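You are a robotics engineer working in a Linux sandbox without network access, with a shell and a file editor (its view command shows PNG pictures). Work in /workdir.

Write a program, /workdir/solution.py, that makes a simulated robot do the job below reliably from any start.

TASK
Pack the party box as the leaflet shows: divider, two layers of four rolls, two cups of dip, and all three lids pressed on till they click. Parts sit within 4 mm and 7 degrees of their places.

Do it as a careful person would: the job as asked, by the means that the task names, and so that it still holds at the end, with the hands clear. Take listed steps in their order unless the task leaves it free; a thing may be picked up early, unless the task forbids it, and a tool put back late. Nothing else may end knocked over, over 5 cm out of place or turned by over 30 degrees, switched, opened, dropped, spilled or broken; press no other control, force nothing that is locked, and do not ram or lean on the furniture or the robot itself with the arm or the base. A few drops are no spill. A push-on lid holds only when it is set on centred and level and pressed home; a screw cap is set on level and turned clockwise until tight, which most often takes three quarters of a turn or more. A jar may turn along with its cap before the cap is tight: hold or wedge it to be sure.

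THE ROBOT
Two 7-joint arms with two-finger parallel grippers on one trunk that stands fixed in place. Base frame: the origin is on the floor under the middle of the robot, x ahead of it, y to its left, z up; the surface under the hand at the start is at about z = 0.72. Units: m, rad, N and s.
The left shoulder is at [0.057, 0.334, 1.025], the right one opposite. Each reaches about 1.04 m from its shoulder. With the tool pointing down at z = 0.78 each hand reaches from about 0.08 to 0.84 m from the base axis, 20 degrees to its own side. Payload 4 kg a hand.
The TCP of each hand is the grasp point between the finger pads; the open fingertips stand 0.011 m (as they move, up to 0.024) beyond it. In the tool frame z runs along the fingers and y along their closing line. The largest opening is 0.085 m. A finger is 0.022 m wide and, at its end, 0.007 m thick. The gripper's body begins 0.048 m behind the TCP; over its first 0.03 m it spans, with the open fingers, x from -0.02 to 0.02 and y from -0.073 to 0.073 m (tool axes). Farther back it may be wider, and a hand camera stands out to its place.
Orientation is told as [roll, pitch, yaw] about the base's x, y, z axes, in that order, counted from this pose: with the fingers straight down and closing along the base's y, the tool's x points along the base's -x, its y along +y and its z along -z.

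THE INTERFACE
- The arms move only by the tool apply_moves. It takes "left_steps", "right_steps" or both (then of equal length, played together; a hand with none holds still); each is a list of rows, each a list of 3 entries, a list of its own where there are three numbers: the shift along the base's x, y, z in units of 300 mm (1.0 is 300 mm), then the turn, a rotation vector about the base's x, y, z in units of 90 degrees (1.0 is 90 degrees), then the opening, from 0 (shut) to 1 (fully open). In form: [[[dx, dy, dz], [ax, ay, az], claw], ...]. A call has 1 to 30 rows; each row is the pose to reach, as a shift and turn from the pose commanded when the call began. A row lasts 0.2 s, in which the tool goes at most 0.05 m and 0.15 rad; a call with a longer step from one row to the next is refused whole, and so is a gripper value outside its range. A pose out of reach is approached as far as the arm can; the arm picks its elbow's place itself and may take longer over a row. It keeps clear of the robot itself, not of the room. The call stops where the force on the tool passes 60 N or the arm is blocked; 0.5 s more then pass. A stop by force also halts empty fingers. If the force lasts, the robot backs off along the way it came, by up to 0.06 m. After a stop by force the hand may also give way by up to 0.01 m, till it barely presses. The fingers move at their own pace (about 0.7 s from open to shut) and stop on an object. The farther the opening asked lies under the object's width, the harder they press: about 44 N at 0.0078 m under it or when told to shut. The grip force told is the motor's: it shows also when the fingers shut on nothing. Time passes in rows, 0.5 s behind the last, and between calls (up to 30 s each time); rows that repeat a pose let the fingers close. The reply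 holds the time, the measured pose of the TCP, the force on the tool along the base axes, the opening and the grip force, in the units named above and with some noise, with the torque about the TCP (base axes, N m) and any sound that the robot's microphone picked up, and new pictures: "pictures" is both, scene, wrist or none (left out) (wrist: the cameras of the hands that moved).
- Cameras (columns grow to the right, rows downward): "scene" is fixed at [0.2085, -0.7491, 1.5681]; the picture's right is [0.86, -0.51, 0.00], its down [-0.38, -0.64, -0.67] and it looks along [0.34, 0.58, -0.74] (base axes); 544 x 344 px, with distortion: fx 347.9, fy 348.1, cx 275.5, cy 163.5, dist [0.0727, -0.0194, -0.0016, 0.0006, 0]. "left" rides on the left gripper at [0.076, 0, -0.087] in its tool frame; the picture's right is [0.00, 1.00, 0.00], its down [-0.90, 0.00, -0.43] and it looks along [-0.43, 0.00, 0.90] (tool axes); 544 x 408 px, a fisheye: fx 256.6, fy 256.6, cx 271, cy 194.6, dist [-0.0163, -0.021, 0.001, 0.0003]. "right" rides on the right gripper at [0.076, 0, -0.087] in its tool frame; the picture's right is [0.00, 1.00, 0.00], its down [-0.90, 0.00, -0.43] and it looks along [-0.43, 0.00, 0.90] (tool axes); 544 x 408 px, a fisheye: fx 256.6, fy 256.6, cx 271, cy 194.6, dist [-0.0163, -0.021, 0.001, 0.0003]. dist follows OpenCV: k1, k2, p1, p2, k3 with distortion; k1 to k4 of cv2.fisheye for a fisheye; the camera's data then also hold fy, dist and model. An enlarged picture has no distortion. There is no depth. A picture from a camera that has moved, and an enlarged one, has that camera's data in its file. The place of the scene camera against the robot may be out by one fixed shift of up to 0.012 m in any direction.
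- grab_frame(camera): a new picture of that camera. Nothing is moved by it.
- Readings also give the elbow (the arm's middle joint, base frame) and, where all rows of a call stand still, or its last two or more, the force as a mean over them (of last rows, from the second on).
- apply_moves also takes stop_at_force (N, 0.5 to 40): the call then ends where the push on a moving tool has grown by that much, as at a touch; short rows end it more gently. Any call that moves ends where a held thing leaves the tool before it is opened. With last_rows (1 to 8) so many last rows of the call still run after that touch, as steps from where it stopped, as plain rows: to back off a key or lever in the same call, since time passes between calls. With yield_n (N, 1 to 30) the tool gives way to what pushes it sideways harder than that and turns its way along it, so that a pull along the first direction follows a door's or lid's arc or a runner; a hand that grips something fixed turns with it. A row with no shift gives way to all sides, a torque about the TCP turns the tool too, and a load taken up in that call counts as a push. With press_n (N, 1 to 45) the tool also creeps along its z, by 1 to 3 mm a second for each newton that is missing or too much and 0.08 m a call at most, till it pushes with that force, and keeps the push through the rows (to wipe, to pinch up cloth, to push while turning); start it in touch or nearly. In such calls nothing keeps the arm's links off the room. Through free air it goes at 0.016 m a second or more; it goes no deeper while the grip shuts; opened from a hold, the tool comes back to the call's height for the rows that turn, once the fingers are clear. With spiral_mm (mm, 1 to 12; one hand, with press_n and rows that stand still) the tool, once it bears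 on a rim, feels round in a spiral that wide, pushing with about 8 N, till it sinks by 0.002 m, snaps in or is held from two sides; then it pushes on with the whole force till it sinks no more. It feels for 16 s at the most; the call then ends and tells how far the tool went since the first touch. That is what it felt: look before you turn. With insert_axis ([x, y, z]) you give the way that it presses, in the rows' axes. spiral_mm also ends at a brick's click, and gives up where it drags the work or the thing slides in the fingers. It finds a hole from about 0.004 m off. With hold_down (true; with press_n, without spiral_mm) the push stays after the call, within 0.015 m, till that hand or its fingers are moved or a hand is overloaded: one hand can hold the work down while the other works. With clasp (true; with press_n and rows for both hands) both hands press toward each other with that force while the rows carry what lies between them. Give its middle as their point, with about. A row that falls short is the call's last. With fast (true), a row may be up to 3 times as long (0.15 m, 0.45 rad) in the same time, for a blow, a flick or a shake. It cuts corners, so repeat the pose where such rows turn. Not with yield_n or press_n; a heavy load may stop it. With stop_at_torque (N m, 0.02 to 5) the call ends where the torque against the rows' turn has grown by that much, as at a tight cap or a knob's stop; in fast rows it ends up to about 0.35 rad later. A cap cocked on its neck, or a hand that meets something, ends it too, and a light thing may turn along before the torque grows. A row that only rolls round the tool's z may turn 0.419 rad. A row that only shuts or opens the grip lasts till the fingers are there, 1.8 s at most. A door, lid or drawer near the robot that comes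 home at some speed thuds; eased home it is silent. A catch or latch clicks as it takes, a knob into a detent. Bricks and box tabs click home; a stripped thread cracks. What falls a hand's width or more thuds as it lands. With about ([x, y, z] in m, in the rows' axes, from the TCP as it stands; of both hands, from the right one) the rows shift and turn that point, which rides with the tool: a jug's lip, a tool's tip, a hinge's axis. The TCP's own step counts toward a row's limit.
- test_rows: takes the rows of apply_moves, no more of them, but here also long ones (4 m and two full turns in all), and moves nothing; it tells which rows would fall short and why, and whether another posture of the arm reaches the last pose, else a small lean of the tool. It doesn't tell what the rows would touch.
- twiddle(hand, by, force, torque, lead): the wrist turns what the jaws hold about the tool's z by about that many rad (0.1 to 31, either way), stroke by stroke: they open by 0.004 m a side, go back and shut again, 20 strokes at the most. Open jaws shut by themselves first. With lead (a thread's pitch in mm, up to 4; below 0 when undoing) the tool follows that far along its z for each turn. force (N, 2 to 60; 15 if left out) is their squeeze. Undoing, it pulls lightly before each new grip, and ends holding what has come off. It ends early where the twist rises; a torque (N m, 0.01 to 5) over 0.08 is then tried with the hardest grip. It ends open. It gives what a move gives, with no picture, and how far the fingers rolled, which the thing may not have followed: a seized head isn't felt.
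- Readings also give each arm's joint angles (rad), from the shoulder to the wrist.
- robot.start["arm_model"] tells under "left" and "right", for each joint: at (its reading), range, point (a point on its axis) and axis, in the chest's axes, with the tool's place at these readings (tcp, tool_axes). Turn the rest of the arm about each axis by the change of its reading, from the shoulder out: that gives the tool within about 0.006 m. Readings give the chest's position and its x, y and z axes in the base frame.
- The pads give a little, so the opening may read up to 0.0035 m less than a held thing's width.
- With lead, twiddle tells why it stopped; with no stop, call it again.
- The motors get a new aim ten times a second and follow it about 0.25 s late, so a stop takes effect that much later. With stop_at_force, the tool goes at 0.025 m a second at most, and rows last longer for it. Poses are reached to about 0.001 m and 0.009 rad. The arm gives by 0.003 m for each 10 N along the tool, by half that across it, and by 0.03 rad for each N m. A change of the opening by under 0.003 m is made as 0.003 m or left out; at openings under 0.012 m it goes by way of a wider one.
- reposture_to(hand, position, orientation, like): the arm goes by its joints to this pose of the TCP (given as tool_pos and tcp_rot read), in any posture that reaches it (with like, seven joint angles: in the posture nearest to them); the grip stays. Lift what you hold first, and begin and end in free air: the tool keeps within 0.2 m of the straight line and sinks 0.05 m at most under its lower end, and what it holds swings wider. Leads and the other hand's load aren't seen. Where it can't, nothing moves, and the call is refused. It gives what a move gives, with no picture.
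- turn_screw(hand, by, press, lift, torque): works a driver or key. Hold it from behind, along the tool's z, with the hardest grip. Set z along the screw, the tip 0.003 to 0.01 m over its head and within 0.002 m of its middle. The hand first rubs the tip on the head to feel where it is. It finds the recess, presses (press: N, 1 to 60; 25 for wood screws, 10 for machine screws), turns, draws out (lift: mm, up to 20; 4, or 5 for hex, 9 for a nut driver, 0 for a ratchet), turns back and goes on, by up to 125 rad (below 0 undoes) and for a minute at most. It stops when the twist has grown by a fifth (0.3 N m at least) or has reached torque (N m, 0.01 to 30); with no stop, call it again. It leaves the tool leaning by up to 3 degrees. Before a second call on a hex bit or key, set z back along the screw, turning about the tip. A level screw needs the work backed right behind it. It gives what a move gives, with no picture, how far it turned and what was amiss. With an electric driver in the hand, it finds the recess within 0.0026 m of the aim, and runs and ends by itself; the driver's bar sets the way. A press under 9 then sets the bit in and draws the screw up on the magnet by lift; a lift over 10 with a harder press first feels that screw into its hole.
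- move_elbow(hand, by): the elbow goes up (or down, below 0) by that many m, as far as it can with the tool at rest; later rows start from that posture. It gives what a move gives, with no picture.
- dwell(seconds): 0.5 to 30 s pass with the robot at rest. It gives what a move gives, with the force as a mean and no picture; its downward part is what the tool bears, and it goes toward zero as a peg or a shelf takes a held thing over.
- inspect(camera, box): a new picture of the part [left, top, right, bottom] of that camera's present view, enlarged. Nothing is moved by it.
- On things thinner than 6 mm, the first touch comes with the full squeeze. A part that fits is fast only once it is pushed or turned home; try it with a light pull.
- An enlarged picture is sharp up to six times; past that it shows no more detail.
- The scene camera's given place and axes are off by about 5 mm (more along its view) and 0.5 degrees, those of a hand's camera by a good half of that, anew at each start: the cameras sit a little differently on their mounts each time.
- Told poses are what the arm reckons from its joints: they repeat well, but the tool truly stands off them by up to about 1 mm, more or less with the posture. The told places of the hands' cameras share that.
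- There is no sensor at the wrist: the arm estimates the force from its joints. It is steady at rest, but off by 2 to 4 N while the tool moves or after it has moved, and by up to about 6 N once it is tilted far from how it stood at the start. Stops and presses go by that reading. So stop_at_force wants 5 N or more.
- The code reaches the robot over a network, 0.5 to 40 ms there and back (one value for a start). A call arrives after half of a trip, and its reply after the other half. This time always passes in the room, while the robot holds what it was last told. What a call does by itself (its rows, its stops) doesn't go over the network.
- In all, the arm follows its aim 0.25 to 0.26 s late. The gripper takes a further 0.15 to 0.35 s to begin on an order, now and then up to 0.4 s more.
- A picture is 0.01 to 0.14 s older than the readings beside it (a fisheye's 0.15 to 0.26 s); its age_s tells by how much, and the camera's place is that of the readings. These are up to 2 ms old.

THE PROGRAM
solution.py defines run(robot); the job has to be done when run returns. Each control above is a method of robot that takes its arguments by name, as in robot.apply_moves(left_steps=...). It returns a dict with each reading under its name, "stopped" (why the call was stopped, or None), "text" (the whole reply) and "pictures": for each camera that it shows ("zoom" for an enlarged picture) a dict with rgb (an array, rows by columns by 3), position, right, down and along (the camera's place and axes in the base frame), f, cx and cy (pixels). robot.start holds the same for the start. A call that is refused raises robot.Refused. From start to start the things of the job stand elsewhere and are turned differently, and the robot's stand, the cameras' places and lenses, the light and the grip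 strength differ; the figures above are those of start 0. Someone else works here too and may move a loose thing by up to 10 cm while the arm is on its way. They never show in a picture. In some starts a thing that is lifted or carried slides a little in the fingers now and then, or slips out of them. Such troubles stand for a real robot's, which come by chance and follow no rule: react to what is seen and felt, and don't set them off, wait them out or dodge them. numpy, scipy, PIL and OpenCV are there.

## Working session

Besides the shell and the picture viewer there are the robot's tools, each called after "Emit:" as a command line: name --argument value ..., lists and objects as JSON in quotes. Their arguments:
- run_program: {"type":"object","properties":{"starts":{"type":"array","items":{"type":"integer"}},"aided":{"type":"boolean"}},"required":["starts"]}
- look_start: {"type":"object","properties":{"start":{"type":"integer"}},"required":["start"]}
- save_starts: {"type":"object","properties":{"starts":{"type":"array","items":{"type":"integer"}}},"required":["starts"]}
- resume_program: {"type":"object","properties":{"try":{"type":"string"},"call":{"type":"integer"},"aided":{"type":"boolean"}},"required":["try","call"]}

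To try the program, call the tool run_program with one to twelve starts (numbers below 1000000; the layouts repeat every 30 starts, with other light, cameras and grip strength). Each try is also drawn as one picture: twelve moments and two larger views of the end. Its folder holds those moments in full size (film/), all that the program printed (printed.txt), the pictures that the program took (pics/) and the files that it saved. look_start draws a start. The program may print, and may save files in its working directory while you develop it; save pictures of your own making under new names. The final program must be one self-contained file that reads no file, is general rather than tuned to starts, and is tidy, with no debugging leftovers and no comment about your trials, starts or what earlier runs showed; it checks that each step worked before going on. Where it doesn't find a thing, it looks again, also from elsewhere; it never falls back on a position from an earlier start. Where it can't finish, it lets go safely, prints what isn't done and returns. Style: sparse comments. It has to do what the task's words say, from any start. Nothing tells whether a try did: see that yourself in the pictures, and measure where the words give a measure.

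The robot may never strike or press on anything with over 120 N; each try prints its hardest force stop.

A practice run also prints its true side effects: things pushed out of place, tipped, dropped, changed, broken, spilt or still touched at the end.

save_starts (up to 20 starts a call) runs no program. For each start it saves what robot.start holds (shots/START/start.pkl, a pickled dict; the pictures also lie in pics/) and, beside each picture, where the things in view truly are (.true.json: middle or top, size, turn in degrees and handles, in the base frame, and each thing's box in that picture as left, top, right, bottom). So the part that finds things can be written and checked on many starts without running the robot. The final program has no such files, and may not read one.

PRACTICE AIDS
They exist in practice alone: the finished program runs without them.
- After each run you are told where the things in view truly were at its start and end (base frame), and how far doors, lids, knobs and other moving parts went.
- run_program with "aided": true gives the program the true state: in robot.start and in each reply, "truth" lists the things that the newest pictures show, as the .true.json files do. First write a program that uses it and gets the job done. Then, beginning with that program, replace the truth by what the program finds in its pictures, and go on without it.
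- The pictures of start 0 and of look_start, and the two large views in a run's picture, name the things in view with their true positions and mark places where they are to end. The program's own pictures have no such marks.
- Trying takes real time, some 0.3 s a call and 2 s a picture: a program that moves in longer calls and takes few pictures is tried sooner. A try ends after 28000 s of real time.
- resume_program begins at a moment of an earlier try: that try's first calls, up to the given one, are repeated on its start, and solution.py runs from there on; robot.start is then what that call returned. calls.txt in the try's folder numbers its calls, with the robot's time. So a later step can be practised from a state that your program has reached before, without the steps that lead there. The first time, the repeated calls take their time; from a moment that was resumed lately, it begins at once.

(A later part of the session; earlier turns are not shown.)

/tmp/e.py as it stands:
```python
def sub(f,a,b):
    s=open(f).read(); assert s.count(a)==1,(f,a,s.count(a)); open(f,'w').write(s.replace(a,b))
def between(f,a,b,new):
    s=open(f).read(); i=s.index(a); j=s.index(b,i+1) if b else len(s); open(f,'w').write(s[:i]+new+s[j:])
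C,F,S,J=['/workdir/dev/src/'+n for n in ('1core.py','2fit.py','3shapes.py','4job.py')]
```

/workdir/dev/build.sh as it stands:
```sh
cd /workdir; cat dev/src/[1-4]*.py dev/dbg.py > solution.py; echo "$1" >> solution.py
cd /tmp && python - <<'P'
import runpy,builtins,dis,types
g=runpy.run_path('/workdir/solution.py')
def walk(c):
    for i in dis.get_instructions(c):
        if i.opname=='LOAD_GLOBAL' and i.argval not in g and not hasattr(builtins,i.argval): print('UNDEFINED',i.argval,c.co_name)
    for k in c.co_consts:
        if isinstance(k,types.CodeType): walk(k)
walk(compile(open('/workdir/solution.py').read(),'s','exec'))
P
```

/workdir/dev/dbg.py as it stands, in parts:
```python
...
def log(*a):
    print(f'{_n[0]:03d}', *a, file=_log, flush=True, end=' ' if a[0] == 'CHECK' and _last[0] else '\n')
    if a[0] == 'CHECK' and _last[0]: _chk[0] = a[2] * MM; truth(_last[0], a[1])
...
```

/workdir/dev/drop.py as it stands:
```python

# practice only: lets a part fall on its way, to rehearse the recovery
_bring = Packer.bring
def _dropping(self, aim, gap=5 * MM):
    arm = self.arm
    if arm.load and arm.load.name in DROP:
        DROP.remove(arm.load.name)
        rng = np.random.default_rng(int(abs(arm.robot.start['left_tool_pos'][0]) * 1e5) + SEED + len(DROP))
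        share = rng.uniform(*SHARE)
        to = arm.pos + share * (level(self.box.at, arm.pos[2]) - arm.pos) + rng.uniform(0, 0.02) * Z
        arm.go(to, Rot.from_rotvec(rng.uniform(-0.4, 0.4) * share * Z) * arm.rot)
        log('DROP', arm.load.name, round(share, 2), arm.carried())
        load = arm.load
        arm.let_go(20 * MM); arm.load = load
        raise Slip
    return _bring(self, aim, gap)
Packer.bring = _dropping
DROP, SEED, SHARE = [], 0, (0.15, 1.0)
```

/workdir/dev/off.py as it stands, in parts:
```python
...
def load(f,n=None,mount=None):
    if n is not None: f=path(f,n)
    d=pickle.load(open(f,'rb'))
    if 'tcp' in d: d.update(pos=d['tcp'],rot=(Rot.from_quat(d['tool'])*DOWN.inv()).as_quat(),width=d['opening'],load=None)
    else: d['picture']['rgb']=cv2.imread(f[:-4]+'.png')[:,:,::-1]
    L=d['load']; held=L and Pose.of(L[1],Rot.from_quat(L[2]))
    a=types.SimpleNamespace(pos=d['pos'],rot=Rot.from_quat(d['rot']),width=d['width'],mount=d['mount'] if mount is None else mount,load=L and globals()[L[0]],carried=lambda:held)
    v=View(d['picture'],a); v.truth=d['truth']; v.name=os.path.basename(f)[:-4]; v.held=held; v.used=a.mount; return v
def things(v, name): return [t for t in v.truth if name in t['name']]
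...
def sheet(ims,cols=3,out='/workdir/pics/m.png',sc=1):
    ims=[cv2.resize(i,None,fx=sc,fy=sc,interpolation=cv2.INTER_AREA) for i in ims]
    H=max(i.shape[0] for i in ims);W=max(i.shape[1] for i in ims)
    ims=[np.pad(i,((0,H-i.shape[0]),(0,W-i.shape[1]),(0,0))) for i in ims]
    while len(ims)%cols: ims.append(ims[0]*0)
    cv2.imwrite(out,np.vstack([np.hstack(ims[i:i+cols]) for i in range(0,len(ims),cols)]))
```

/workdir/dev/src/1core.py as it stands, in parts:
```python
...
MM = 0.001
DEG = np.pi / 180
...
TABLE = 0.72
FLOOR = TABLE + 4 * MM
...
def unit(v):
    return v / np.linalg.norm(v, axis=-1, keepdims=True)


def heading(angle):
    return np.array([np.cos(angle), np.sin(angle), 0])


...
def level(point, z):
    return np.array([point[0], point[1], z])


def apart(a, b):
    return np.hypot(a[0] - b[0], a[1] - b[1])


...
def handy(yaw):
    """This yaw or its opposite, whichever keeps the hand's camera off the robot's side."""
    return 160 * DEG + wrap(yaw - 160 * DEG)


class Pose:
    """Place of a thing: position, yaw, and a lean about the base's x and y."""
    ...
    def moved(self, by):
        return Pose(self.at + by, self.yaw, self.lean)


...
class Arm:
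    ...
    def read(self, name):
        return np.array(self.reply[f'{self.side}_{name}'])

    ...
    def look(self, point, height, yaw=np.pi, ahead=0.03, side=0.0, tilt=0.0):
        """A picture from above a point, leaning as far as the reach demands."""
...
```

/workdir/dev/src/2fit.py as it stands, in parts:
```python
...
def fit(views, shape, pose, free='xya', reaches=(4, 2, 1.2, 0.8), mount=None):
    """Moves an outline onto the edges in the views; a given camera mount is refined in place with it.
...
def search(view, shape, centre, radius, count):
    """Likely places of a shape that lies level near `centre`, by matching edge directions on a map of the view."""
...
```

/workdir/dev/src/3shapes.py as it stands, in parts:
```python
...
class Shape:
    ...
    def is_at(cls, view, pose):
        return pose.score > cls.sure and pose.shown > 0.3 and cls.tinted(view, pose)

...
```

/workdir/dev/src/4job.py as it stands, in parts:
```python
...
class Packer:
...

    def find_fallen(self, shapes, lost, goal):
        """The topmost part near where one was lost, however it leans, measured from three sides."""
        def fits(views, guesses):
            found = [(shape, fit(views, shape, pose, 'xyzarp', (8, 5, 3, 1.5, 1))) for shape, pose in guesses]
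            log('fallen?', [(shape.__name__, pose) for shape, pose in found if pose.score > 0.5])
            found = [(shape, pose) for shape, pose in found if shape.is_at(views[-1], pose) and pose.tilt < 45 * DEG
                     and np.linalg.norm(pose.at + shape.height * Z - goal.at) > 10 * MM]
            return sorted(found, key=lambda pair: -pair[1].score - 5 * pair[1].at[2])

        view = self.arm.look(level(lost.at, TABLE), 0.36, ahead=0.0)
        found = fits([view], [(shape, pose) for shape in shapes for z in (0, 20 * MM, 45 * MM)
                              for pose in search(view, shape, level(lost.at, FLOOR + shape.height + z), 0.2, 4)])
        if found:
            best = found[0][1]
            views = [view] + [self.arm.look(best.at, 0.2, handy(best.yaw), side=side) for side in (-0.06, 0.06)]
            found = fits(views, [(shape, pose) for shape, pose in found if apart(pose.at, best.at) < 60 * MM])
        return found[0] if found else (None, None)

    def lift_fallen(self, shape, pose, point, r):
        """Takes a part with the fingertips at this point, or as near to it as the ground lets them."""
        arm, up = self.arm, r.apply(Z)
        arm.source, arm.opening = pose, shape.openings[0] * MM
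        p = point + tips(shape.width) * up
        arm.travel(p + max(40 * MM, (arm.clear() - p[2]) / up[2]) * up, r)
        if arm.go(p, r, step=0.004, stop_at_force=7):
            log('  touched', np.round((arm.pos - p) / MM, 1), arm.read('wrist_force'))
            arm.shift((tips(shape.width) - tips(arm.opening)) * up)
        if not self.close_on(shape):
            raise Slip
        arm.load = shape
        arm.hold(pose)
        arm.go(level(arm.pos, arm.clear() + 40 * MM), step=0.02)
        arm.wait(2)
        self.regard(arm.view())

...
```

View /tmp/m.png

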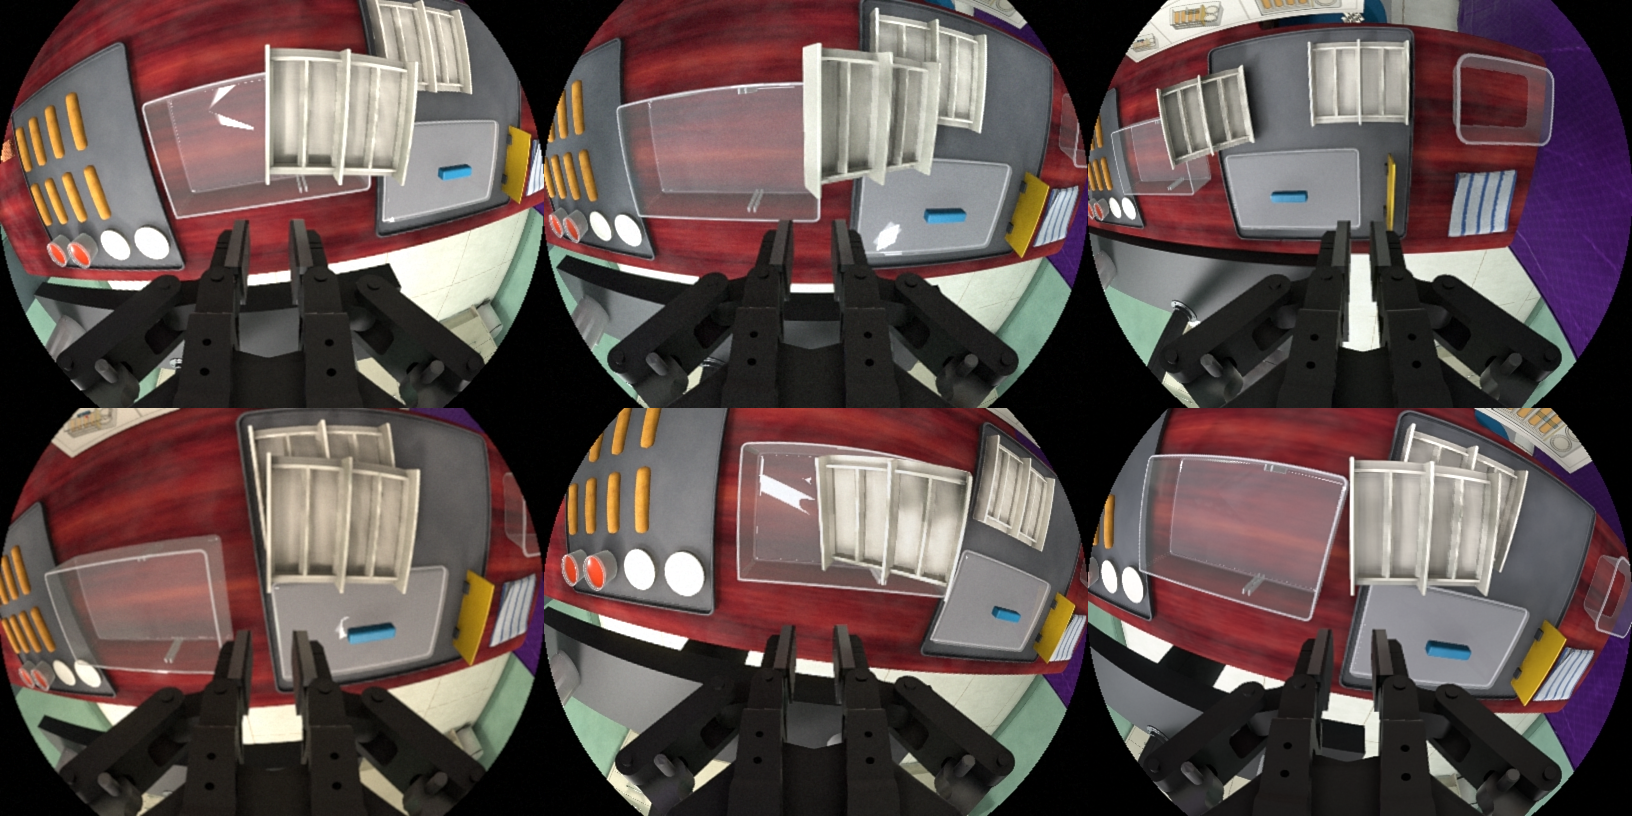

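```bash
cd /workdir; cat > /tmp/t.py <<'E'
exec(open('/workdir/dev/off.py').read())
from multiprocessing import Pool
cases=[(79,3,18,(0.435,-0.261),(Liner,)),(79,2,18,(0.4627,-0.2528),(Liner,)),(79,5,19,(0.435,-0.2675),(Liner,)),(78,2,18,(0.4075,-0.267),(Divider,LyingDivider)),(78,3,18,(0.333,-0.388),(Divider,LyingDivider))]
def go(c):
    r,s,n,lost,shapes=c
    view=load(glob.glob(f'/workdir/runs/{r:03d}_start{s}/{n:03d}*.pkl')[0]); out=[f'{c[:3]} '+str([(t['centre'],t['yaw'],t['tilt']) for t in things(view,shapes[0].name)])]
    t=time.time()
    G=[(shape,pose) for shape in shapes for z in (0, 20 * MM, 45 * MM) for pose in search(view, shape, level(lost, FLOOR + shape.height + z), 0.2, 4)]
    out.append(f'search {time.time()-t:.1f} {[p for _,p in G]}')
    for name,leans in (('level',[0*X]),('x',[25*DEG*X,-25*DEG*X]),('y',[25*DEG*Y,-25*DEG*Y])):
        t=time.time()
        P=[fit([view],shape,Pose(p.at,p.yaw,p.rot.apply(l)),'xyzarp',(8,5,3,1.5,1)) for shape,p in G for l in leans]
        out.append(f'  {name} {time.time()-t:.1f} {sorted([p for p in P if p.score>0.55],key=lambda p:-p.score)[:4]}')
    return '\n'.join(out)
with Pool(4) as p: print('\n'.join(p.map(go,cases)))
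E
OMP_NUM_THREADS=1 python /tmp/t.py
```

```text
(79, 3, 18) [([0.439, -0.271, 0.771], -84.0, 35), ([0.469, -0.482, 0.737], -88.0, 0)]
search 1.9 [[436.50 -267.00 750.00 a5.00 s0.00], [445.50 -280.50 750.00 a5.00 s0.00], [435.00 -282.00 750.00 a5.00 s0.00], [310.50 -406.50 750.00 a92.50 s0.00], [316.50 -388.50 770.00 a90.00 s0.00], [381.00 -145.50 770.00 a92.50 s0.00], [381.00 -124.50 770.00 a92.50 s0.00], [441.00 -267.00 770.00 a2.50 s0.00], [454.50 -448.50 795.00 a0.00 s0.00], [387.00 -136.50 795.00 a90.00 s0.00], [387.00 -114.00 795.00 a90.00 s0.00], [321.00 -381.00 795.00 a90.00 s0.00]]
  level 2.6 []
  x 4.9 []
  y 5.0 []
(79, 2, 18) [([0.518, -0.345, 0.737], -90.0, 0), ([0.469, -0.281, 0.774], -89.0, 24)]
search 1.9 [[470.20 -285.80 750.00 a0.00 s0.00], [516.70 -345.80 750.00 a0.00 s0.00], [360.70 -411.80 750.00 a90.00 s0.00], [360.70 -369.80 750.00 a90.00 s0.00], [509.20 -336.80 770.00 a0.00 s0.00], [474.70 -278.30 770.00 a0.00 s0.00], [366.70 -402.80 770.00 a90.00 s0.00], [432.70 -122.30 770.00 a92.50 s0.00], [435.70 -144.80 795.00 a90.00 s0.00], [321.70 -384.80 795.00 a90.00 s0.00], [368.20 -390.80 795.00 a90.00 s0.00], [491.20 -333.80 795.00 a0.00 s0.00]]
  level 2.2 [[468.97 -285.35 785.26 a0.48 l24.4,-0.0 s0.80], [468.98 -285.35 785.25 a0.48 l24.4,-0.0 s0.80], [517.00 -344.15 750.64 a0.16 l0.8,-0.6 s0.79], [517.18 -344.18 750.42 a0.07 l0.6,-0.4 s0.79]]
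  x 4.8 [[468.97 -285.35 785.26 a0.48 l24.4,-0.0 s0.80], [517.00 -344.15 750.64 a0.16 l0.7,-0.6 s0.79], [517.19 -344.18 750.40 a0.07 l0.6,-0.4 s0.79]]
  y 4.9 [[468.97 -285.35 785.26 a0.48 l24.4,-0.0 s0.80], [468.97 -285.35 785.26 a0.48 l24.4,-0.0 s0.80], [468.97 -285.35 785.26 a0.48 l24.4,-0.1 s0.80], [517.26 -344.19 750.33 a0.04 l0.5,-0.3 s0.79]]
(79, 5, 19) [([0.518, -0.445, 0.737], -90.0, 0), ([0.429, -0.262, 0.779], -83.0, 32)]
search 1.7 [[360.00 -452.00 750.00 a90.00 s0.00], [517.50 -443.00 750.00 a0.00 s0.00], [432.00 -261.50 750.00 a12.50 s0.00], [438.00 -270.50 750.00 a15.00 s0.00], [514.50 -432.50 770.00 a0.00 s0.00], [441.00 -318.50 770.00 a12.50 s0.00], [435.00 -267.50 770.00 a15.00 s0.00], [432.00 -257.00 770.00 a12.50 s0.00], [496.50 -413.00 795.00 a0.00 s0.00], [516.00 -414.50 795.00 a177.50 s0.00], [424.50 -201.50 795.00 a5.00 s0.00], [364.50 -444.50 795.00 a90.00 s0.00]]
  level 2.2 [[518.06 -445.51 748.76 a0.03 l-0.2,-0.5 s0.97], [518.06 -445.51 748.75 a0.03 l-0.2,-0.5 s0.97], [425.63 -257.24 790.28 a10.36 l-26.3,-18.6 s0.84], [425.63 -257.24 790.28 a10.36 l-26.3,-18.6 s0.84]]
  x 4.6 [[518.06 -445.51 748.76 a0.03 l-0.2,-0.5 s0.97], [518.06 -445.51 748.75 a0.03 l-0.2,-0.5 s0.97], [425.62 -257.24 790.28 a10.36 l-26.3,-18.6 s0.84], [515.96 -425.69 766.49 a181.55 l23.0,-2.1 s0.65]]
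  y 4.9 [[518.06 -445.51 748.76 a0.03 l-0.2,-0.5 s0.97], [518.06 -445.52 748.73 a0.03 l-0.2,-0.5 s0.97], [518.05 -445.49 748.80 a0.02 l-0.2,-0.5 s0.97], [518.05 -445.49 748.80 a0.02 l-0.2,-0.5 s0.97]]
(78, 2, 18) [([0.423, -0.25, 0.74], -90.0, 44)]
search 3.2 [[424.00 -232.50 778.00 a0.00 s0.00], [418.00 -268.50 778.00 a2.50 s0.00], [431.50 -268.50 778.00 a177.50 s0.00], [368.50 -289.50 778.00 a85.00 s0.00], [419.50 -234.00 798.00 a177.50 s0.00], [430.00 -234.00 798.00 a2.50 s0.00], [416.50 -268.50 798.00 a2.50 s0.00], [436.00 -268.50 798.00 a177.50 s0.00], [416.50 -237.00 823.00 a177.50 s0.00], [436.00 -237.00 823.00 a2.50 s0.00], [413.50 -268.50 823.00 a2.50 s0.00], [442.00 -268.50 823.00 a177.50 s0.00], [424.00 -253.50 727.00 a2.50 s0.00], [424.00 -198.00 727.00 a0.00 s0.00], [424.00 -295.50 727.00 a0.00 s0.00], [403.00 -295.50 727.00 a0.00 s0.00], [424.00 -255.00 747.00 a0.00 s0.00], [424.00 -241.50 747.00 a0.00 s0.00], [425.50 -201.00 747.00 a0.00 s0.00], [424.00 -295.50 747.00 a0.00 s0.00], [422.50 -258.00 772.00 a0.00 s0.00], [422.50 -241.50 772.00 a0.00 s0.00], [424.00 -204.00 772.00 a0.00 s0.00], [419.50 -295.50 772.00 a0.00 s0.00]]
  level 2.6 [[423.56 -231.61 759.43 a0.07 l-31.5,1.0 s0.89], [424.06 -244.81 705.44 a-0.64 l-34.3,-0.7 s0.78]]
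  x 4.9 [[423.33 -231.24 758.26 a-0.30 l-42.6,-0.1 s1.00], [423.34 -231.24 758.26 a179.71 l-42.6,-0.0 s1.00], [423.32 -231.24 758.26 a-0.31 l-42.6,-0.1 s1.00], [423.34 -250.62 739.36 a-0.12 l47.3,-0.3 s1.00]]
  y 3.9 [[426.28 -245.46 719.35 a-4.92 l-37.3,-9.3 s0.89], [440.16 -242.17 626.68 a-0.01 l-0.0,6.6 s0.78], [410.73 -242.15 629.93 a0.08 l-0.9,9.8 s0.76], [425.61 -232.19 762.04 a0.95 l-1.2,11.4 s0.62]]
(78, 3, 18) [([0.484, -0.384, 0.76], -88.0, 173)]
search 1.7 [[475.50 -386.50 778.00 a0.00 s0.00], [459.00 -386.50 778.00 a2.50 s0.00], [300.00 -412.00 778.00 a87.50 s0.00], [295.50 -346.00 778.00 a100.00 s0.00], [472.50 -386.50 798.00 a0.00 s0.00], [457.50 -385.00 798.00 a5.00 s0.00], [304.50 -415.00 798.00 a87.50 s0.00], [316.50 -346.00 798.00 a87.50 s0.00], [468.00 -386.50 823.00 a0.00 s0.00], [313.50 -586.00 823.00 a7.50 s0.00], [454.50 -385.00 823.00 a5.00 s0.00], [309.00 -416.50 823.00 a87.50 s0.00], [465.00 -358.00 727.00 a0.00 s0.00], [429.00 -358.00 727.00 a2.50 s0.00], [447.00 -358.00 727.00 a0.00 s0.00], [432.00 -325.00 727.00 a92.50 s0.00], [463.50 -361.00 747.00 a2.50 s0.00], [433.50 -362.50 747.00 a2.50 s0.00], [430.50 -331.00 747.00 a92.50 s0.00], [445.50 -331.00 747.00 a92.50 s0.00], [460.50 -362.50 772.00 a2.50 s0.00], [426.00 -364.00 772.00 a2.50 s0.00], [444.00 -362.50 772.00 a5.00 s0.00], [357.00 -374.50 772.00 a5.00 s0.00]]
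  level 0.9 [[465.89 -386.20 782.39 a1.55 l1.0,-0.1 s0.64], [459.89 -385.32 827.20 a1.75 l-1.1,-0.7 s0.64], [429.13 -336.32 761.79 a90.74 l0.7,-0.2 s0.63], [458.49 -383.68 823.71 a9.49 l-0.7,-1.2 s0.62]]
  x 1.9 [[458.88 -362.46 783.94 a-0.12 l-24.6,-1.8 s0.92], [458.85 -362.13 785.80 a-0.57 l-24.5,-7.3 s0.92], [458.85 -362.13 785.87 a-0.59 l-24.5,-7.4 s0.92], [461.37 -363.42 766.30 a2.30 l24.4,-1.7 s0.91]]
  y 2.0 [[473.94 -384.98 793.92 a1.64 l-0.8,-25.0 s1.00], [470.52 -385.10 813.02 a1.63 l-0.6,-25.0 s1.00], [466.41 -385.52 835.39 a1.26 l-0.3,-25.0 s1.00], [459.16 -361.83 757.89 a-0.55 l0.6,-24.4 s0.86]]
```

```bash
cd /workdir; cat > /tmp/t.py <<'E'
exec(open('/workdir/dev/off.py').read())
view=load(glob.glob(f'/workdir/runs/079_start3/018*.pkl')[0])
for sx in (1,-1):
  for ly in (-15,0,15):
    lean=np.array([sx*np.sqrt(35**2-ly**2),ly,0])*DEG
    p=Pose((0.439,-0.271,0.771),6*DEG,lean); p=p.moved(p.rot.apply(Z)*0.013)
    print(p,fit([view],Liner,p,'xyzarp',(8,5,3,1.5,1)))
G=[pose for z in (0, 20 * MM, 45 * MM) for pose in search(view, Liner, level((0.435,-0.261), FLOOR + 0.026 + z), 0.2, 4)]
for up in (0,15,30):
  for a in (25,30,35):
    P=[fit([view],Liner,Pose(p.at+unit(view.eye-p.at)*up*MM,p.yaw,p.rot.apply(s*a*DEG*X)),'xyzarp',(8,5,3,1.5,1)) for p in G for s in (1,-1) if apart(p.at,(0.435,-0.27))<0.05]
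    print(up,a,sorted(P,key=lambda p:-p.score)[:2])
E
OMP_NUM_THREADS=1 python /tmp/t.py
```

```text
[435.80 -277.74 781.65 a6.00 l31.6,-15.0 s0.00] [438.00 -277.01 782.27 a5.26 l35.7,2.9 s0.46]
[439.00 -278.46 781.65 a6.00 l35.0,0.0 s0.00] [437.99 -277.01 782.27 a5.27 l35.7,2.9 s0.46]
[442.20 -277.74 781.65 a6.00 l31.6,15.0 s0.00] [438.00 -277.01 782.27 a5.26 l35.6,2.9 s0.46]
[435.80 -264.26 781.65 a6.00 l-31.6,-15.0 s0.00] [436.59 -261.54 776.91 a4.12 l-30.4,-15.5 s0.20]
[439.00 -263.54 781.65 a6.00 l-35.0,0.0 s0.00] [442.11 -258.79 812.74 a8.62 l-42.7,5.7 s0.21]
[442.20 -264.26 781.65 a6.00 l-31.6,15.0 s0.00] [438.25 -261.09 775.62 a8.09 l-33.2,15.4 s0.22]
0 25 [[441.27 -277.49 766.97 a5.13 l31.3,4.8 s0.51], [438.00 -277.00 782.28 a5.26 l35.6,2.9 s0.46]]
0 30 [[441.27 -277.49 766.95 a5.13 l31.2,4.8 s0.51], [438.00 -277.01 782.27 a5.27 l35.7,2.9 s0.46]]
0 35 [[441.27 -277.49 766.96 a5.13 l31.2,4.8 s0.51], [437.99 -277.01 782.27 a5.27 l35.7,2.9 s0.46]]
15 25 [[438.10 -277.06 782.14 a5.32 l35.5,3.1 s0.47], [438.00 -277.01 782.26 a5.26 l35.7,2.9 s0.46]]
15 30 [[438.00 -277.01 782.26 a5.27 l35.7,2.9 s0.46], [437.99 -277.01 782.27 a5.27 l35.7,2.9 s0.46]]
15 35 [[437.99 -277.01 782.27 a5.27 l35.7,2.9 s0.46], [437.99 -277.01 782.27 a5.27 l35.7,2.9 s0.46]]
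30 25 [[438.01 -277.01 782.26 a5.27 l35.6,2.9 s0.46], [438.04 -277.04 782.18 a5.28 l35.6,3.0 s0.46]]
30 30 [[438.00 -277.01 782.28 a5.27 l35.6,2.9 s0.46], [438.00 -277.01 782.28 a5.27 l35.6,2.9 s0.46]]
30 35 [[437.99 -277.01 782.27 a5.27 l35.7,2.9 s0.46], [437.99 -277.01 782.27 a5.27 l35.7,2.9 s0.46]]
```

```bash
cd /workdir; cat > /tmp/ed3.py <<'E'
exec(open('/tmp/e.py').read())
between(J,'''    def find_fallen(''','''    def lift_fallen(''','''    def find_fallen(self, shapes, lost, goal):
        """The topmost part near where one was lost, however it leans, measured from two sides."""
        def fits(views, guesses):
            found = [(shape, fit(views, shape, pose, 'xyzarp', (8, 5, 3, 1.5, 1))) for shape, pose in guesses]
            found = [(shape, pose) for shape, pose in found if pose.score > 0.4 and pose.tilt < 46 * DEG
                     and pose.at[2] > TABLE - 10 * MM and np.linalg.norm(pose.at + shape.height * Z - goal.at) > 10 * MM]
            log('fallen?', [(shape.__name__, pose) for shape, pose in sorted(found, key=lambda pair: -pair[1].score)])
            return found

        view = self.arm.look(level(lost.at, TABLE), 0.36, ahead=0.0)
        found = fits([view], [(shape, Pose(pose.at, pose.yaw, heading(pose.yaw) * roll * DEG))
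                              for shape in shapes for z in (0, 20 * MM, 45 * MM) for roll in (-25, 0, 25)
                              for pose in search(view, shape, level(lost.at, FLOOR + shape.height + z), 0.2, 4)])
        if not found:
            return None, None
        best = max((pose for _, pose in found), key=lambda pose: pose.score + 5 * pose.at[2] - 3 * apart(pose.at, lost.at))
        under = best.at + 0.2 * level(best.rot.apply(Z), 0)
        views = [self.arm.look(under, 0.2, handy(best.yaw), side=side) for side in (-0.05, 0.05)]
        found = fits(views, [(shape, pose) for shape, pose in found if apart(pose.at, best.at) < 40 * MM])
        found = [(shape, pose) for shape, pose in found if shape.is_at(views[0], pose)]
        return max(found, key=lambda pair: pair[1].score + 2 * pair[1].at[2], default=(None, None))

''')
sub(J,'''        found = fits([view], [(shape, Pose(pose.at, pose.yaw, heading(pose.yaw) * roll * DEG))
                              for shape in shapes for z in (0, 20 * MM, 45 * MM) for roll in (-25, 0, 25)
                              for pose in search(view, shape, level(lost.at, FLOOR + shape.height + z), 0.2, 4)])
''','''        found = fits([view], [(shape, Pose(pose.at, pose.yaw, heading(pose.yaw) * roll * DEG))
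                              for shape in shapes for z in (0, 20 * MM, 45 * MM)
                              for pose in search(view, shape, level(lost.at, FLOOR + shape.height + z), 0.2, 4)
                              for roll in (-25, 0, 25)])
''')
E
python /tmp/ed3.py; bash dev/build.sh "$(cat dev/drop.py)
DROP=['divider','liner']; SEED=5; SHARE=(0.1,0.55); SKIP=('cup','box lid','roll','even')"
```

```text
(no output)
```

Emit:
run_program --starts '[7,8,9,10,11,17]' --aided true

```text
start 7: the program ran to its end; ended at 282 s after 169 calls; force stops 0; side effects: none; picture: runs/080_start7/film.png
truly, at the start (base frame, m): party box middle [0.517, -0.081, 0.751], turned -86.0 degrees; divider middle [0.455, -0.487, 0.751], turned -90.0 degrees; fluted liner middle [0.618, -0.295, 0.737], turned -90.0 degrees; fried party roll middle [0.621, 0.332, 0.734], turned 1.0 degrees; fried party roll middle [0.622, 0.277, 0.734], turned 1.0 degrees; fried party roll middle [0.623, 0.222, 0.734], turned 1.0 degrees; fried party roll middle [0.625, 0.167, 0.734], turned 1.0 degrees; fluted liner middle [0.618, -0.445, 0.737], turned -90.0 degrees; fried party roll middle [0.514, 0.33, 0.734], turned 1.0 degrees; fried party roll middle [0.515, 0.275, 0.734], turned 1.0 degrees; fried party roll middle [0.516, 0.22, 0.734], turned 1.0 degrees; fried party roll middle [0.518, 0.165, 0.734], turned 1.0 degrees; dip cup middle [0.422, 0.322, 0.742], turned -89.0 degrees; dip cup middle [0.424, 0.249, 0.742], turned -89.0 degrees; cup lid middle [0.425, 0.176, 0.728], turned -89.0 degrees; cup lid middle [0.427, 0.103, 0.728], turned -89.0 degrees
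truly, at the end (base frame, m): party box middle [0.518, -0.082, 0.751], turned -85.0 degrees; divider middle [0.521, -0.117, 0.751], turned 95.0 degrees; fluted liner middle [0.515, -0.047, 0.763], turned -86.0 degrees; fried party roll middle [0.621, 0.332, 0.734], turned 1.0 degrees; fried party roll middle [0.622, 0.277, 0.734], turned 1.0 degrees; fried party roll middle [0.623, 0.222, 0.734], turned 1.0 degrees; fried party roll middle [0.625, 0.167, 0.734], turned 1.0 degrees; fluted liner middle [0.515, -0.046, 0.737], turned -85.0 degrees; fried party roll middle [0.514, 0.33, 0.734], turned 1.0 degrees; fried party roll middle [0.515, 0.275, 0.734], turned 1.0 degrees; fried party roll middle [0.516, 0.22, 0.734], turned 1.0 degrees; fried party roll middle [0.518, 0.165, 0.734], turned 1.0 degrees; dip cup middle [0.422, 0.322, 0.742], turned -89.0 degrees; dip cup middle [0.424, 0.249, 0.742], turned -89.0 degrees; cup lid middle [0.425, 0.176, 0.728], turned -89.0 degrees; cup lid middle [0.427, 0.103, 0.728], turned -89.0 degrees
The divider slipped from the hand.
The liner slipped from the hand.
The box is packed and all three lids clicked.

start 8: the program ran to its end; ended at 366 s after 173 calls; force stops 0; side effects: none; picture: runs/080_start8/film.png
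truly, at the start (base frame, m): party box middle [0.436, -0.247, 0.751], turned -88.0 degrees; divider middle [0.355, -0.637, 0.751], turned -90.0 degrees; fluted liner middle [0.518, -0.445, 0.737], turned -90.0 degrees; fried party roll middle [0.528, 0.178, 0.734], turned 0.0 degrees; fried party roll middle [0.529, 0.123, 0.734], turned 0.0 degrees; fried party roll middle [0.529, 0.068, 0.734], turned 0.0 degrees; fried party roll middle [0.53, 0.013, 0.734], turned 0.0 degrees; fluted liner middle [0.518, -0.595, 0.737], turned -90.0 degrees; fried party roll middle [0.421, 0.177, 0.734], turned 0.0 degrees; fried party roll middle [0.422, 0.122, 0.734], turned 0.0 degrees; fried party roll middle [0.422, 0.067, 0.734], turned 0.0 degrees; fried party roll middle [0.423, 0.012, 0.734], turned 0.0 degrees; dip cup middle [0.329, 0.17, 0.742], turned -90.0 degrees; dip cup middle [0.33, 0.097, 0.742], turned -90.0 degrees; cup lid middle [0.331, 0.024, 0.728], turned -90.0 degrees; cup lid middle [0.331, -0.049, 0.728], turned -90.0 degrees
truly, at the end (base frame, m): party box middle [0.436, -0.247, 0.751], turned -88.0 degrees; divider middle [0.432, -0.535, 0.733], turned 180.0 degrees; fluted liner middle [0.516, -0.448, 0.737], turned -91.0 degrees; fried party roll middle [0.528, 0.178, 0.734], turned 0.0 degrees; fried party roll middle [0.529, 0.123, 0.734], turned 0.0 degrees; fried party roll middle [0.529, 0.068, 0.734], turned 0.0 degrees; fried party roll middle [0.53, 0.013, 0.734], turned 0.0 degrees; fluted liner middle [0.518, -0.595, 0.737], turned -90.0 degrees; fried party roll middle [0.421, 0.177, 0.734], turned 0.0 degrees; fried party roll middle [0.422, 0.122, 0.734], turned 0.0 degrees; fried party roll middle [0.422, 0.067, 0.734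], turned 0.0 degrees; fried party roll middle [0.423, 0.012, 0.734], turned 0.0 degrees; dip cup middle [0.329, 0.17, 0.742], turned -90.0 degrees; dip cup middle [0.33, 0.097, 0.742], turned -90.0 degrees; cup lid middle [0.331, 0.024, 0.728], turned -90.0 degrees; cup lid middle [0.331, -0.049, 0.728], turned -90.0 degrees
The divider slipped from the hand.
The divider has to be taken anew.
The divider has to be taken anew.
The divider has to be taken anew.
The divider has to be taken anew.
The divider has to be taken anew.
The divider has to be taken anew.
The divider has to be taken anew.
The divider has to be taken anew.
The divider has to be taken anew.
Stopped: the divider could not be put in its place. Not done: divider, liner 1, roll 1 of layer 1, roll 2 of layer 1, roll 3 of layer 1, roll 4 of layer 1, evening out layer 1, liner 2, roll 1 of layer 2, roll 2 of layer 2, roll 3 of layer 2, roll 4 of layer 2, evening out layer 2, cup 1, cup 2, cup lid 1, cup lid 2, box lid

start 9: the program ran to its end; ended at 284 s after 178 calls; force stops 0; side effects: none; picture: runs/080_start9/film.png
truly, at the start (base frame, m): party box middle [0.522, -0.188, 0.751], turned -87.0 degrees; divider middle [0.455, -0.587, 0.751], turned -90.0 degrees; fluted liner middle [0.618, -0.395, 0.737], turned -90.0 degrees; fried party roll middle [0.603, 0.234, 0.734], turned 0.0 degrees; fried party roll middle [0.603, 0.179, 0.734], turned 0.0 degrees; fried party roll middle [0.603, 0.124, 0.734], turned 0.0 degrees; fried party roll middle [0.603, 0.069, 0.734], turned 0.0 degrees; fluted liner middle [0.618, -0.545, 0.737], turned -90.0 degrees; fried party roll middle [0.496, 0.234, 0.734], turned 0.0 degrees; fried party roll middle [0.496, 0.179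, 0.734], turned 0.0 degrees; fried party roll middle [0.496, 0.124, 0.734], turned 0.0 degrees; fried party roll middle [0.496, 0.069, 0.734], turned 0.0 degrees; dip cup middle [0.404, 0.227, 0.742], turned -90.0 degrees; dip cup middle [0.404, 0.154, 0.742], turned -90.0 degrees; cup lid middle [0.404, 0.081, 0.728], turned -90.0 degrees; cup lid middle [0.405, 0.008, 0.728], turned -90.0 degrees
truly, at the end (base frame, m): party box middle [0.523, -0.188, 0.751], turned -87.0 degrees; divider middle [0.525, -0.222, 0.751], turned 93.0 degrees; fluted liner middle [0.521, -0.153, 0.763], turned -87.0 degrees; fried party roll middle [0.603, 0.234, 0.734], turned 0.0 degrees; fried party roll middle [0.603, 0.179, 0.734], turned 0.0 degrees; fried party roll middle [0.603, 0.124, 0.734], turned 0.0 degrees; fried party roll middle [0.603, 0.069, 0.734], turned 0.0 degrees; fluted liner middle [0.521, -0.153, 0.737], turned -87.0 degrees; fried party roll middle [0.496, 0.234, 0.734], turned 0.0 degrees; fried party roll middle [0.496, 0.179, 0.734], turned 0.0 degrees; fried party roll middle [0.496, 0.124, 0.734], turned 0.0 degrees; fried party roll middle [0.496, 0.069, 0.734], turned 0.0 degrees; dip cup middle [0.404, 0.227, 0.742], turned -90.0 degrees; dip cup middle [0.404, 0.154, 0.742], turned -90.0 degrees; cup lid middle [0.404, 0.081, 0.728], turned -90.0 degrees; cup lid middle [0.405, 0.008, 0.728], turned -90.0 degrees
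The divider slipped from the hand.
The liner slipped from the hand.
The box is packed and all three lids clicked.

start 10: the program ran to its end; ended at 254 s after 156 calls; force stops 0; side effects: none; picture: runs/080_start10/film.png
truly, at the start (base frame, m): party box middle [0.419, -0.181, 0.751], turned -93.0 degrees; divider middle [0.355, -0.587, 0.751], turned -90.0 degrees; fluted liner middle [0.518, -0.395, 0.737], turned -90.0 degrees; fried party roll middle [0.517, 0.225, 0.734], turned 0.0 degrees; fried party roll middle [0.517, 0.17, 0.734], turned 0.0 degrees; fried party roll middle [0.517, 0.115, 0.734], turned 0.0 degrees; fried party roll middle [0.517, 0.06, 0.734], turned 0.0 degrees; fluted liner middle [0.518, -0.545, 0.737], turned -90.0 degrees; fried party roll middle [0.41, 0.225, 0.734], turned 0.0 degrees; fried party roll middle [0.41, 0.17, 0.734], turned 0.0 degrees; fried party roll middle [0.41, 0.115, 0.734], turned 0.0 degrees; fried party roll middle [0.41, 0.06, 0.734], turned 0.0 degrees; dip cup middle [0.318, 0.219, 0.742], turned -90.0 degrees; dip cup middle [0.318, 0.146, 0.742], turned -90.0 degrees; cup lid middle [0.318, 0.073, 0.728], turned -90.0 degrees; cup lid middle [0.318, 0.0, 0.728], turned -90.0 degrees
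truly, at the end (base frame, m): party box middle [0.421, -0.182, 0.751], turned -92.0 degrees; divider middle [0.419, -0.217, 0.751], turned -92.0 degrees; fluted liner middle [0.422, -0.147, 0.763], turned -93.0 degrees; fried party roll middle [0.517, 0.225, 0.734], turned 0.0 degrees; fried party roll middle [0.517, 0.17, 0.734], turned 0.0 degrees; fried party roll middle [0.517, 0.115, 0.734], turned 0.0 degrees; fried party roll middle [0.517, 0.06, 0.734], turned 0.0 degrees; fluted liner middle [0.422, -0.147, 0.737], turned -92.0 degrees; fried party roll middle [0.41, 0.225, 0.734], turned 0.0 degrees; fried party roll middle [0.41, 0.17, 0.734], turned 0.0 degrees; fried party roll middle [0.41, 0.115, 0.734], turned 0.0 degrees; fried party roll middle [0.41, 0.06, 0.734], turned 0.0 degrees; dip cup middle [0.318, 0.219, 0.742], turned -90.0 degrees; dip cup middle [0.318, 0.146, 0.742], turned -90.0 degrees; cup lid middle [0.318, 0.073, 0.728], turned -90.0 degrees; cup lid middle [0.318, 0.0, 0.728], turned -90.0 degrees
The divider slipped from the hand.
The liner slipped from the hand.
The box is packed and all three lids clicked.

start 11: the program ran to its end; ended at 275 s after 137 calls; force stops 0; side effects: none; picture: runs/080_start11/film.png
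truly, at the start (base frame, m): party box middle [0.421, -0.185, 0.751], turned -85.0 degrees; divider middle [0.357, -0.579, 0.751], turned -91.0 degrees; fluted liner middle [0.523, -0.389, 0.737], turned -91.0 degrees; fried party roll middle [0.52, 0.225, 0.734], turned 3.0 degrees; fried party roll middle [0.523, 0.17, 0.734], turned 3.0 degrees; fried party roll middle [0.526, 0.116, 0.734], turned 3.0 degrees; fried party roll middle [0.529, 0.061, 0.734], turned 3.0 degrees; fluted liner middle [0.521, -0.539, 0.737], turned -91.0 degrees; fried party roll middle [0.413, 0.22, 0.734], turned 3.0 degrees; fried party roll middle [0.416, 0.165, 0.734], turned 3.0 degrees; fried party roll middle [0.419, 0.11, 0.734], turned 3.0 degrees; fried party roll middle [0.422, 0.055, 0.734], turned 3.0 degrees; dip cup middle [0.321, 0.208, 0.742], turned -87.0 degrees; dip cup middle [0.325, 0.136, 0.742], turned -87.0 degrees; cup lid middle [0.329, 0.063, 0.728], turned -87.0 degrees; cup lid middle [0.333, -0.01, 0.728], turned -87.0 degrees
truly, at the end (base frame, m): party box middle [0.421, -0.185, 0.751], turned -85.0 degrees; divider middle [0.424, -0.399, 0.737], turned 151.0 degrees; fluted liner middle [0.523, -0.389, 0.737], turned -91.0 degrees; fried party roll middle [0.52, 0.225, 0.734], turned 3.0 degrees; fried party roll middle [0.523, 0.17, 0.734], turned 3.0 degrees; fried party roll middle [0.526, 0.116, 0.734], turned 3.0 degrees; fried party roll middle [0.529, 0.061, 0.734], turned 3.0 degrees; fluted liner middle [0.521, -0.539, 0.737], turned -91.0 degrees; fried party roll middle [0.413, 0.22, 0.734], turned 3.0 degrees; fried party roll middle [0.416, 0.165, 0.734], turned 3.0 degrees; fried party roll middle [0.419, 0.11, 0.734], turned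 3.0 degrees; fried party roll middle [0.422, 0.055, 0.734], turned 3.0 degrees; dip cup middle [0.321, 0.208, 0.742], turned -87.0 degrees; dip cup middle [0.325, 0.136, 0.742], turned -87.0 degrees; cup lid middle [0.329, 0.063, 0.728], turned -87.0 degrees; cup lid middle [0.333, -0.01, 0.728], turned -87.0 degrees
The divider slipped from the hand.
The divider has to be taken anew.
The divider has to be taken anew.
The divider has to be taken anew.
The divider has to be taken anew.
Stopped: no divider to be found. Not done: divider, liner 1, roll 1 of layer 1, roll 2 of layer 1, roll 3 of layer 1, roll 4 of layer 1, evening out layer 1, liner 2, roll 1 of layer 2, roll 2 of layer 2, roll 3 of layer 2, roll 4 of layer 2, evening out layer 2, cup 1, cup 2, cup lid 1, cup lid 2, box lid

start 17: the program ran to its end; ended at 279 s after 175 calls; force stops 0; side effects: none; picture: runs/080_start17/film.png
truly, at the start (base frame, m): party box middle [0.47, -0.144, 0.751], turned -87.0 degrees; divider middle [0.407, -0.536, 0.751], turned -90.0 degrees; fluted liner middle [0.57, -0.344, 0.737], turned -90.0 degrees; fried party roll middle [0.567, 0.275, 0.734], turned 0.0 degrees; fried party roll middle [0.567, 0.22, 0.734], turned 0.0 degrees; fried party roll middle [0.567, 0.165, 0.734], turned 0.0 degrees; fried party roll middle [0.567, 0.11, 0.734], turned 0.0 degrees; fluted liner middle [0.57, -0.494, 0.737], turned -90.0 degrees; fried party roll middle [0.46, 0.275, 0.734], turned 0.0 degrees; fried party roll middle [0.46, 0.22, 0.734], turned 0.0 degrees; fried party roll middle [0.46, 0.165, 0.734], turned 0.0 degrees; fried party roll middle [0.46, 0.11, 0.734], turned 0.0 degrees; dip cup middle [0.368, 0.269, 0.742], turned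 -90.0 degrees; dip cup middle [0.368, 0.196, 0.742], turned -90.0 degrees; cup lid middle [0.368, 0.123, 0.728], turned -90.0 degrees; cup lid middle [0.368, 0.05, 0.728], turned -90.0 degrees
truly, at the end (base frame, m): party box middle [0.471, -0.144, 0.751], turned -87.0 degrees; divider middle [0.473, -0.179, 0.751], turned -87.0 degrees; fluted liner middle [0.469, -0.108, 0.763], turned -87.0 degrees; fried party roll middle [0.567, 0.275, 0.734], turned 0.0 degrees; fried party roll middle [0.567, 0.22, 0.734], turned 0.0 degrees; fried party roll middle [0.567, 0.165, 0.734], turned 0.0 degrees; fried party roll middle [0.567, 0.11, 0.734], turned 0.0 degrees; fluted liner middle [0.469, -0.109, 0.737], turned -87.0 degrees; fried party roll middle [0.46, 0.275, 0.734], turned 0.0 degrees; fried party roll middle [0.46, 0.22, 0.734], turned 0.0 degrees; fried party roll middle [0.46, 0.165, 0.734], turned 0.0 degrees; fried party roll middle [0.46, 0.11, 0.734], turned 0.0 degrees; dip cup middle [0.368, 0.269, 0.742], turned -90.0 degrees; dip cup middle [0.368, 0.196, 0.742], turned -90.0 degrees; cup lid middle [0.368, 0.123, 0.728], turned -90.0 degrees; cup lid middle [0.368, 0.05, 0.728], turned -90.0 degrees
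The divider slipped from the hand.
The divider slipped from the hand.
The liner has to be taken anew.
The liner slipped from the hand.
The box is packed and all three lids clicked.
```

```bash
cd /workdir; for s in 8 11; do echo "## $s"; sed -n '/DROP/,$p' runs/080_start$s/log.txt | grep -v "elbow\|fallen?" | cut -c1-170 | sed "s/<class '<run_path>.//" | head -24; done; for s in 7 9 10 17; do echo "## $s"; sed -n '/DROP/,/== liner 2/p' runs/080_start$s/log.txt | grep "fallen \|touched\|grip 0\|taker\|try\|held\|SLIP" | sed "s/<class '<run_path>.//" | cut -c1-100; done; cat > /tmp/t.py <<'E'
exec(open('/workdir/dev/off.py').read())
ims=[]
for s,k in ((8,1),(8,2),(11,1),(11,2),(7,1),(9,1)):
    f=sorted(glob.glob(f'/workdir/runs/080_start{s}/*find_fallen.pkl'))[k]; v=load(f)
    print(s,v.name,[(t['centre'],t['yaw'],t['tilt'],t['foot_top_z']) for t in things(v,'divider')]); ims.append(v.picture['rgb'][:,:,::-1])
sheet(ims,out='/tmp/m.png')
E
python /tmp/t.py
```

```text
## 8
017 DROP divider 0.44 [390.5 -465.7 857.1 a-172.5 l0.1,0.1 s0.00]
017 SLIP divider [ 0.3906 -0.4649  0.861 ] True
020 fallen LyingDivider'> [436.1 -533.1 745.7 a85.5 l-2.4,-19.5 s1.00]
020 STOP stopped in row 19 (right hand): the force on the tool changed by as much as was asked; the commanded pose now 
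020   touched [ 1.1 -0.4 18.6] [-0.3 -0.2  1.1]
020 grip 0.0492 0.3 0.7708 [1.6 0.2 0.7]
020 SLIP divider [ 0.4403 -0.497   0.7708] False
023 fallen LyingDivider'> [434.3 -533.7 746.7 a86.7 l-2.6,-19.2 s1.00]
023 STOP stopped in row 20 (right hand): the force on the tool changed by as much as was asked; the commanded pose now 
023   touched [ 1.2  0.  16.2] [-0.4  0.6  1.8]
023 grip 0.05 1.7 0.7708 [2.  2.8 2.9]
023 SLIP divider [ 0.4387 -0.4977  0.7708] False
026 fallen LyingDivider'> [433.5 -534.1 733.6 a89.7 l1.0,13.7 s0.89]
026 STOP stopped in row 19 (right hand): the force on the tool changed by as much as was asked; the commanded pose now 
026   touched [ 0.5  0.1 26.7] [1.3 1.1 1.3]
026 grip 0.0496 0.9 0.7708 [0.6 0.9 2.1]
026 SLIP divider [ 0.4344 -0.4984  0.7708] False
029 fallen LyingDivider'> [435.3 -533.9 732.6 a90.2 l-0.2,19.3 s0.89]
029 STOP stopped in row 19 (right hand): the force on the tool changed by as much as was asked; the commanded pose now 
029   touched [ 0.3 -0.1 30.8] [-0.2 -0.4  1.1]
029 grip 0.0496 1.5 0.7709 [0.7 0.  2.2]
029 SLIP divider [ 0.4368 -0.4978  0.7709] False
032 fallen LyingDivider'> [435.3 -534.7 731.9 a90.8 l0.8,19.1 s1.00]
032 STOP stopped in row 19 (right hand): the force on the tool changed by as much as was asked; the commanded pose now 
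## 11
017 DROP divider 0.33 [378.4 -447.6 854.7 a173.0 l-0.2,0.0 s0.00]
017 SLIP divider [ 0.3786 -0.4474  0.8587] True
020 fallen LyingDivider'> [423.8 -398.5 739.5 a150.6 l0.2,-3.5 s0.95]
020 STOP stopped in row 18 (right hand): the force on the tool changed by as much as was asked; the commanded pose now 
020   touched [ 0.   0.5 19. ] [ 1.4 -0.7  1.6]
020 grip 0.0493 0.1 0.7712 [ 0.6 -0.7 -0.4]
020 SLIP divider [ 0.3927 -0.3804  0.7712] False
023 fallen LyingDivider'> [423.5 -398.3 737.9 a150.5 l0.7,-3.5 s0.95]
023 STOP stopped in row 18 (right hand): the force on the tool changed by as much as was asked; the commanded pose now 
023   touched [ 0.6  0.  20.7] [1.1 0.4 1.8]
023 grip 0.0493 0.1 0.7714 [ 2.1  0.2 -1.2]
023 SLIP divider [ 0.393  -0.3805  0.7714] False
026 fallen LyingDivider'> [423.9 -399.1 738.8 a150.3 l0.2,-2.3 s1.00]
026 STOP stopped in row 18 (right hand): the force on the tool changed by as much as was asked; the commanded pose now 
026   touched [ 0. -0. 19.] [1.1 0.9 0.9]
026 grip 0.0493 0.0 0.7716 [ 0.4 -0.6 -0.3]
026 SLIP divider [ 0.3935 -0.3818  0.7716] False
029 fallen LyingDivider'> [423.9 -399.0 738.5 a150.2 l-0.5,-1.2 s0.89]
029 STOP stopped in row 19 (right hand): the force on the tool changed by as much as was asked; the commanded pose now 
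029   touched [-0.   0.4 18. ] [1.  0.6 0.7]
029 grip 0.0493 0.0 0.7712 [ 1.5  0.3 -0.3]
029 SLIP divider [ 0.3926 -0.3809  0.7712] False
032 fallen None None
033 search divider 0.19 [420.0 -394.6 778.0 a152.7 s0.14] []
## 7
017 SLIP divider [ 0.488  -0.2654  0.8595] True
020 fallen LyingDivider'> [473.9 -281.5 739.0 a174.8 l1.4,-0.1 s1.00]
020 grip 0.0538 19.4 0.7553 [-1.5  0.5  7.6]
023 taker None [-0.9  0.  -0. ] 0.0 8
023 grip 0.0031 19.7 0.9132 [ 1.4 -1.8  0.7]
027   try 0.0 0.0 761.7 in
030 grip 0.0027 20.0 0.7585 [-0.1 -0.2  0.4]
030 SLIP liner [ 0.5718 -0.2799  0.8351] True
033 fallen Liner'> [571.8 -279.5 775.2 a170.6 l-0.0,0.1 s0.81]
033 grip 0.0031 19.9 0.7841 [-1.3 -1.4  0.2]
035 held liner [-0.  0.  0.] [ 0.3 -0.2  0.1] 0.7
## 9
017 SLIP divider [ 0.4796 -0.4401  0.8571] True
020 fallen LyingDivider'> [522.9 -467.2 738.3 a60.7 l-1.2,-2.2 s1.00]
020 grip 0.054 23.4 0.7549 [-4.3  1.9 11.5]
023 taker None [-0.1 -1.1 -0.6] 4.0 right_gripper_force: 23.4
023 grip 0.0029 34.8 0.9142 [-0.3  2.8 -0.1]
024 held divider [ 1.8 -0.5 -0.1] [-0.9 -0.   0. ] 0.94
027   try 0.0 0.0 761.5 in
030 grip 0.0029 35.5 0.7583 [-0.6 -0.4  0.7]
030 SLIP liner [ 0.5689 -0.3603  0.8424] True
033 fallen Liner'> [564.0 -362.9 775.6 a172.6 l-0.1,0.0 s0.90]
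033 grip 0.0029 34.8 0.7843 [0.2 1.  1.1]
## 10
017 SLIP divider [ 0.3833 -0.4095  0.8732] True
020 fallen Divider'> [370.5 -407.4 788.5 a174.8 l0.7,-0.7 s0.77]
020 grip 0.0028 28.0 0.7925 [ 0.4 -1.6 -1.3]
025   try 0.0 0.0 761.8 in
028 grip 0.0031 27.9 0.7589 [ 1.9 -1.1 -0.1]
028 SLIP liner [ 0.4814 -0.4023  0.8419] True
031 fallen Liner'> [480.8 -401.9 775.9 a178.0 l-0.2,-0.2 s0.95]
031 grip 0.0031 27.8 0.7846 [ 0.8 -2.3  1.6]
## 17
017 SLIP divider [ 0.4159 -0.4758  0.8702] True
020 fallen Divider'> [423.7 -474.3 788.7 a178.1 l0.2,-0.7 s0.95]
020 grip 0.0029 34.3 0.7936 [-0.3 -0.2  1.5]
020 STOP stopped in row 4 (right hand): the held thing left the tool; the commanded pose is now the 
020 SLIP divider [ 0.4237 -0.4741  0.8565] True
023 fallen Divider'> [423.5 -473.3 788.6 a178.1 l-0.1,-0.8 s0.96]
023 grip 0.0029 34.4 0.7927 [-0.6 -0.1  0. ]
028   try 0.0 0.0 762.1 in
031 SLIP liner [ 0.5691 -0.4931  0.7995] False
033 grip 0.0032 34.8 0.7583 [ 1.  -0.7  0.9]
033 SLIP liner [ 0.5191 -0.3727  0.8481] True
036 fallen Liner'> [520.7 -372.8 776.2 a3.9 l-0.1,-0.3 s0.87]
036 grip 0.0029 34.8 0.7846 [ 0.6 -0.4  1.4]
8 019r_find_fallen [([0.436, -0.533, 0.745], -5.0, 72, [0.735, 0.754])]
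8 020r_find_fallen [([0.436, -0.533, 0.745], -5.0, 72, [0.735, 0.754])]
11 019r_find_fallen [([0.424, -0.399, 0.737], 151.0, 90, [0.735, 0.74])]
11 020r_find_fallen [([0.424, -0.399, 0.737], 151.0, 90, [0.735, 0.74])]
7 019r_find_fallen [([0.475, -0.282, 0.736], -127.0, 90, [0.735, 0.738])]
9 019r_find_fallen [([0.522, -0.468, 0.737], 1.0, 90, [0.735, 0.739])]
```

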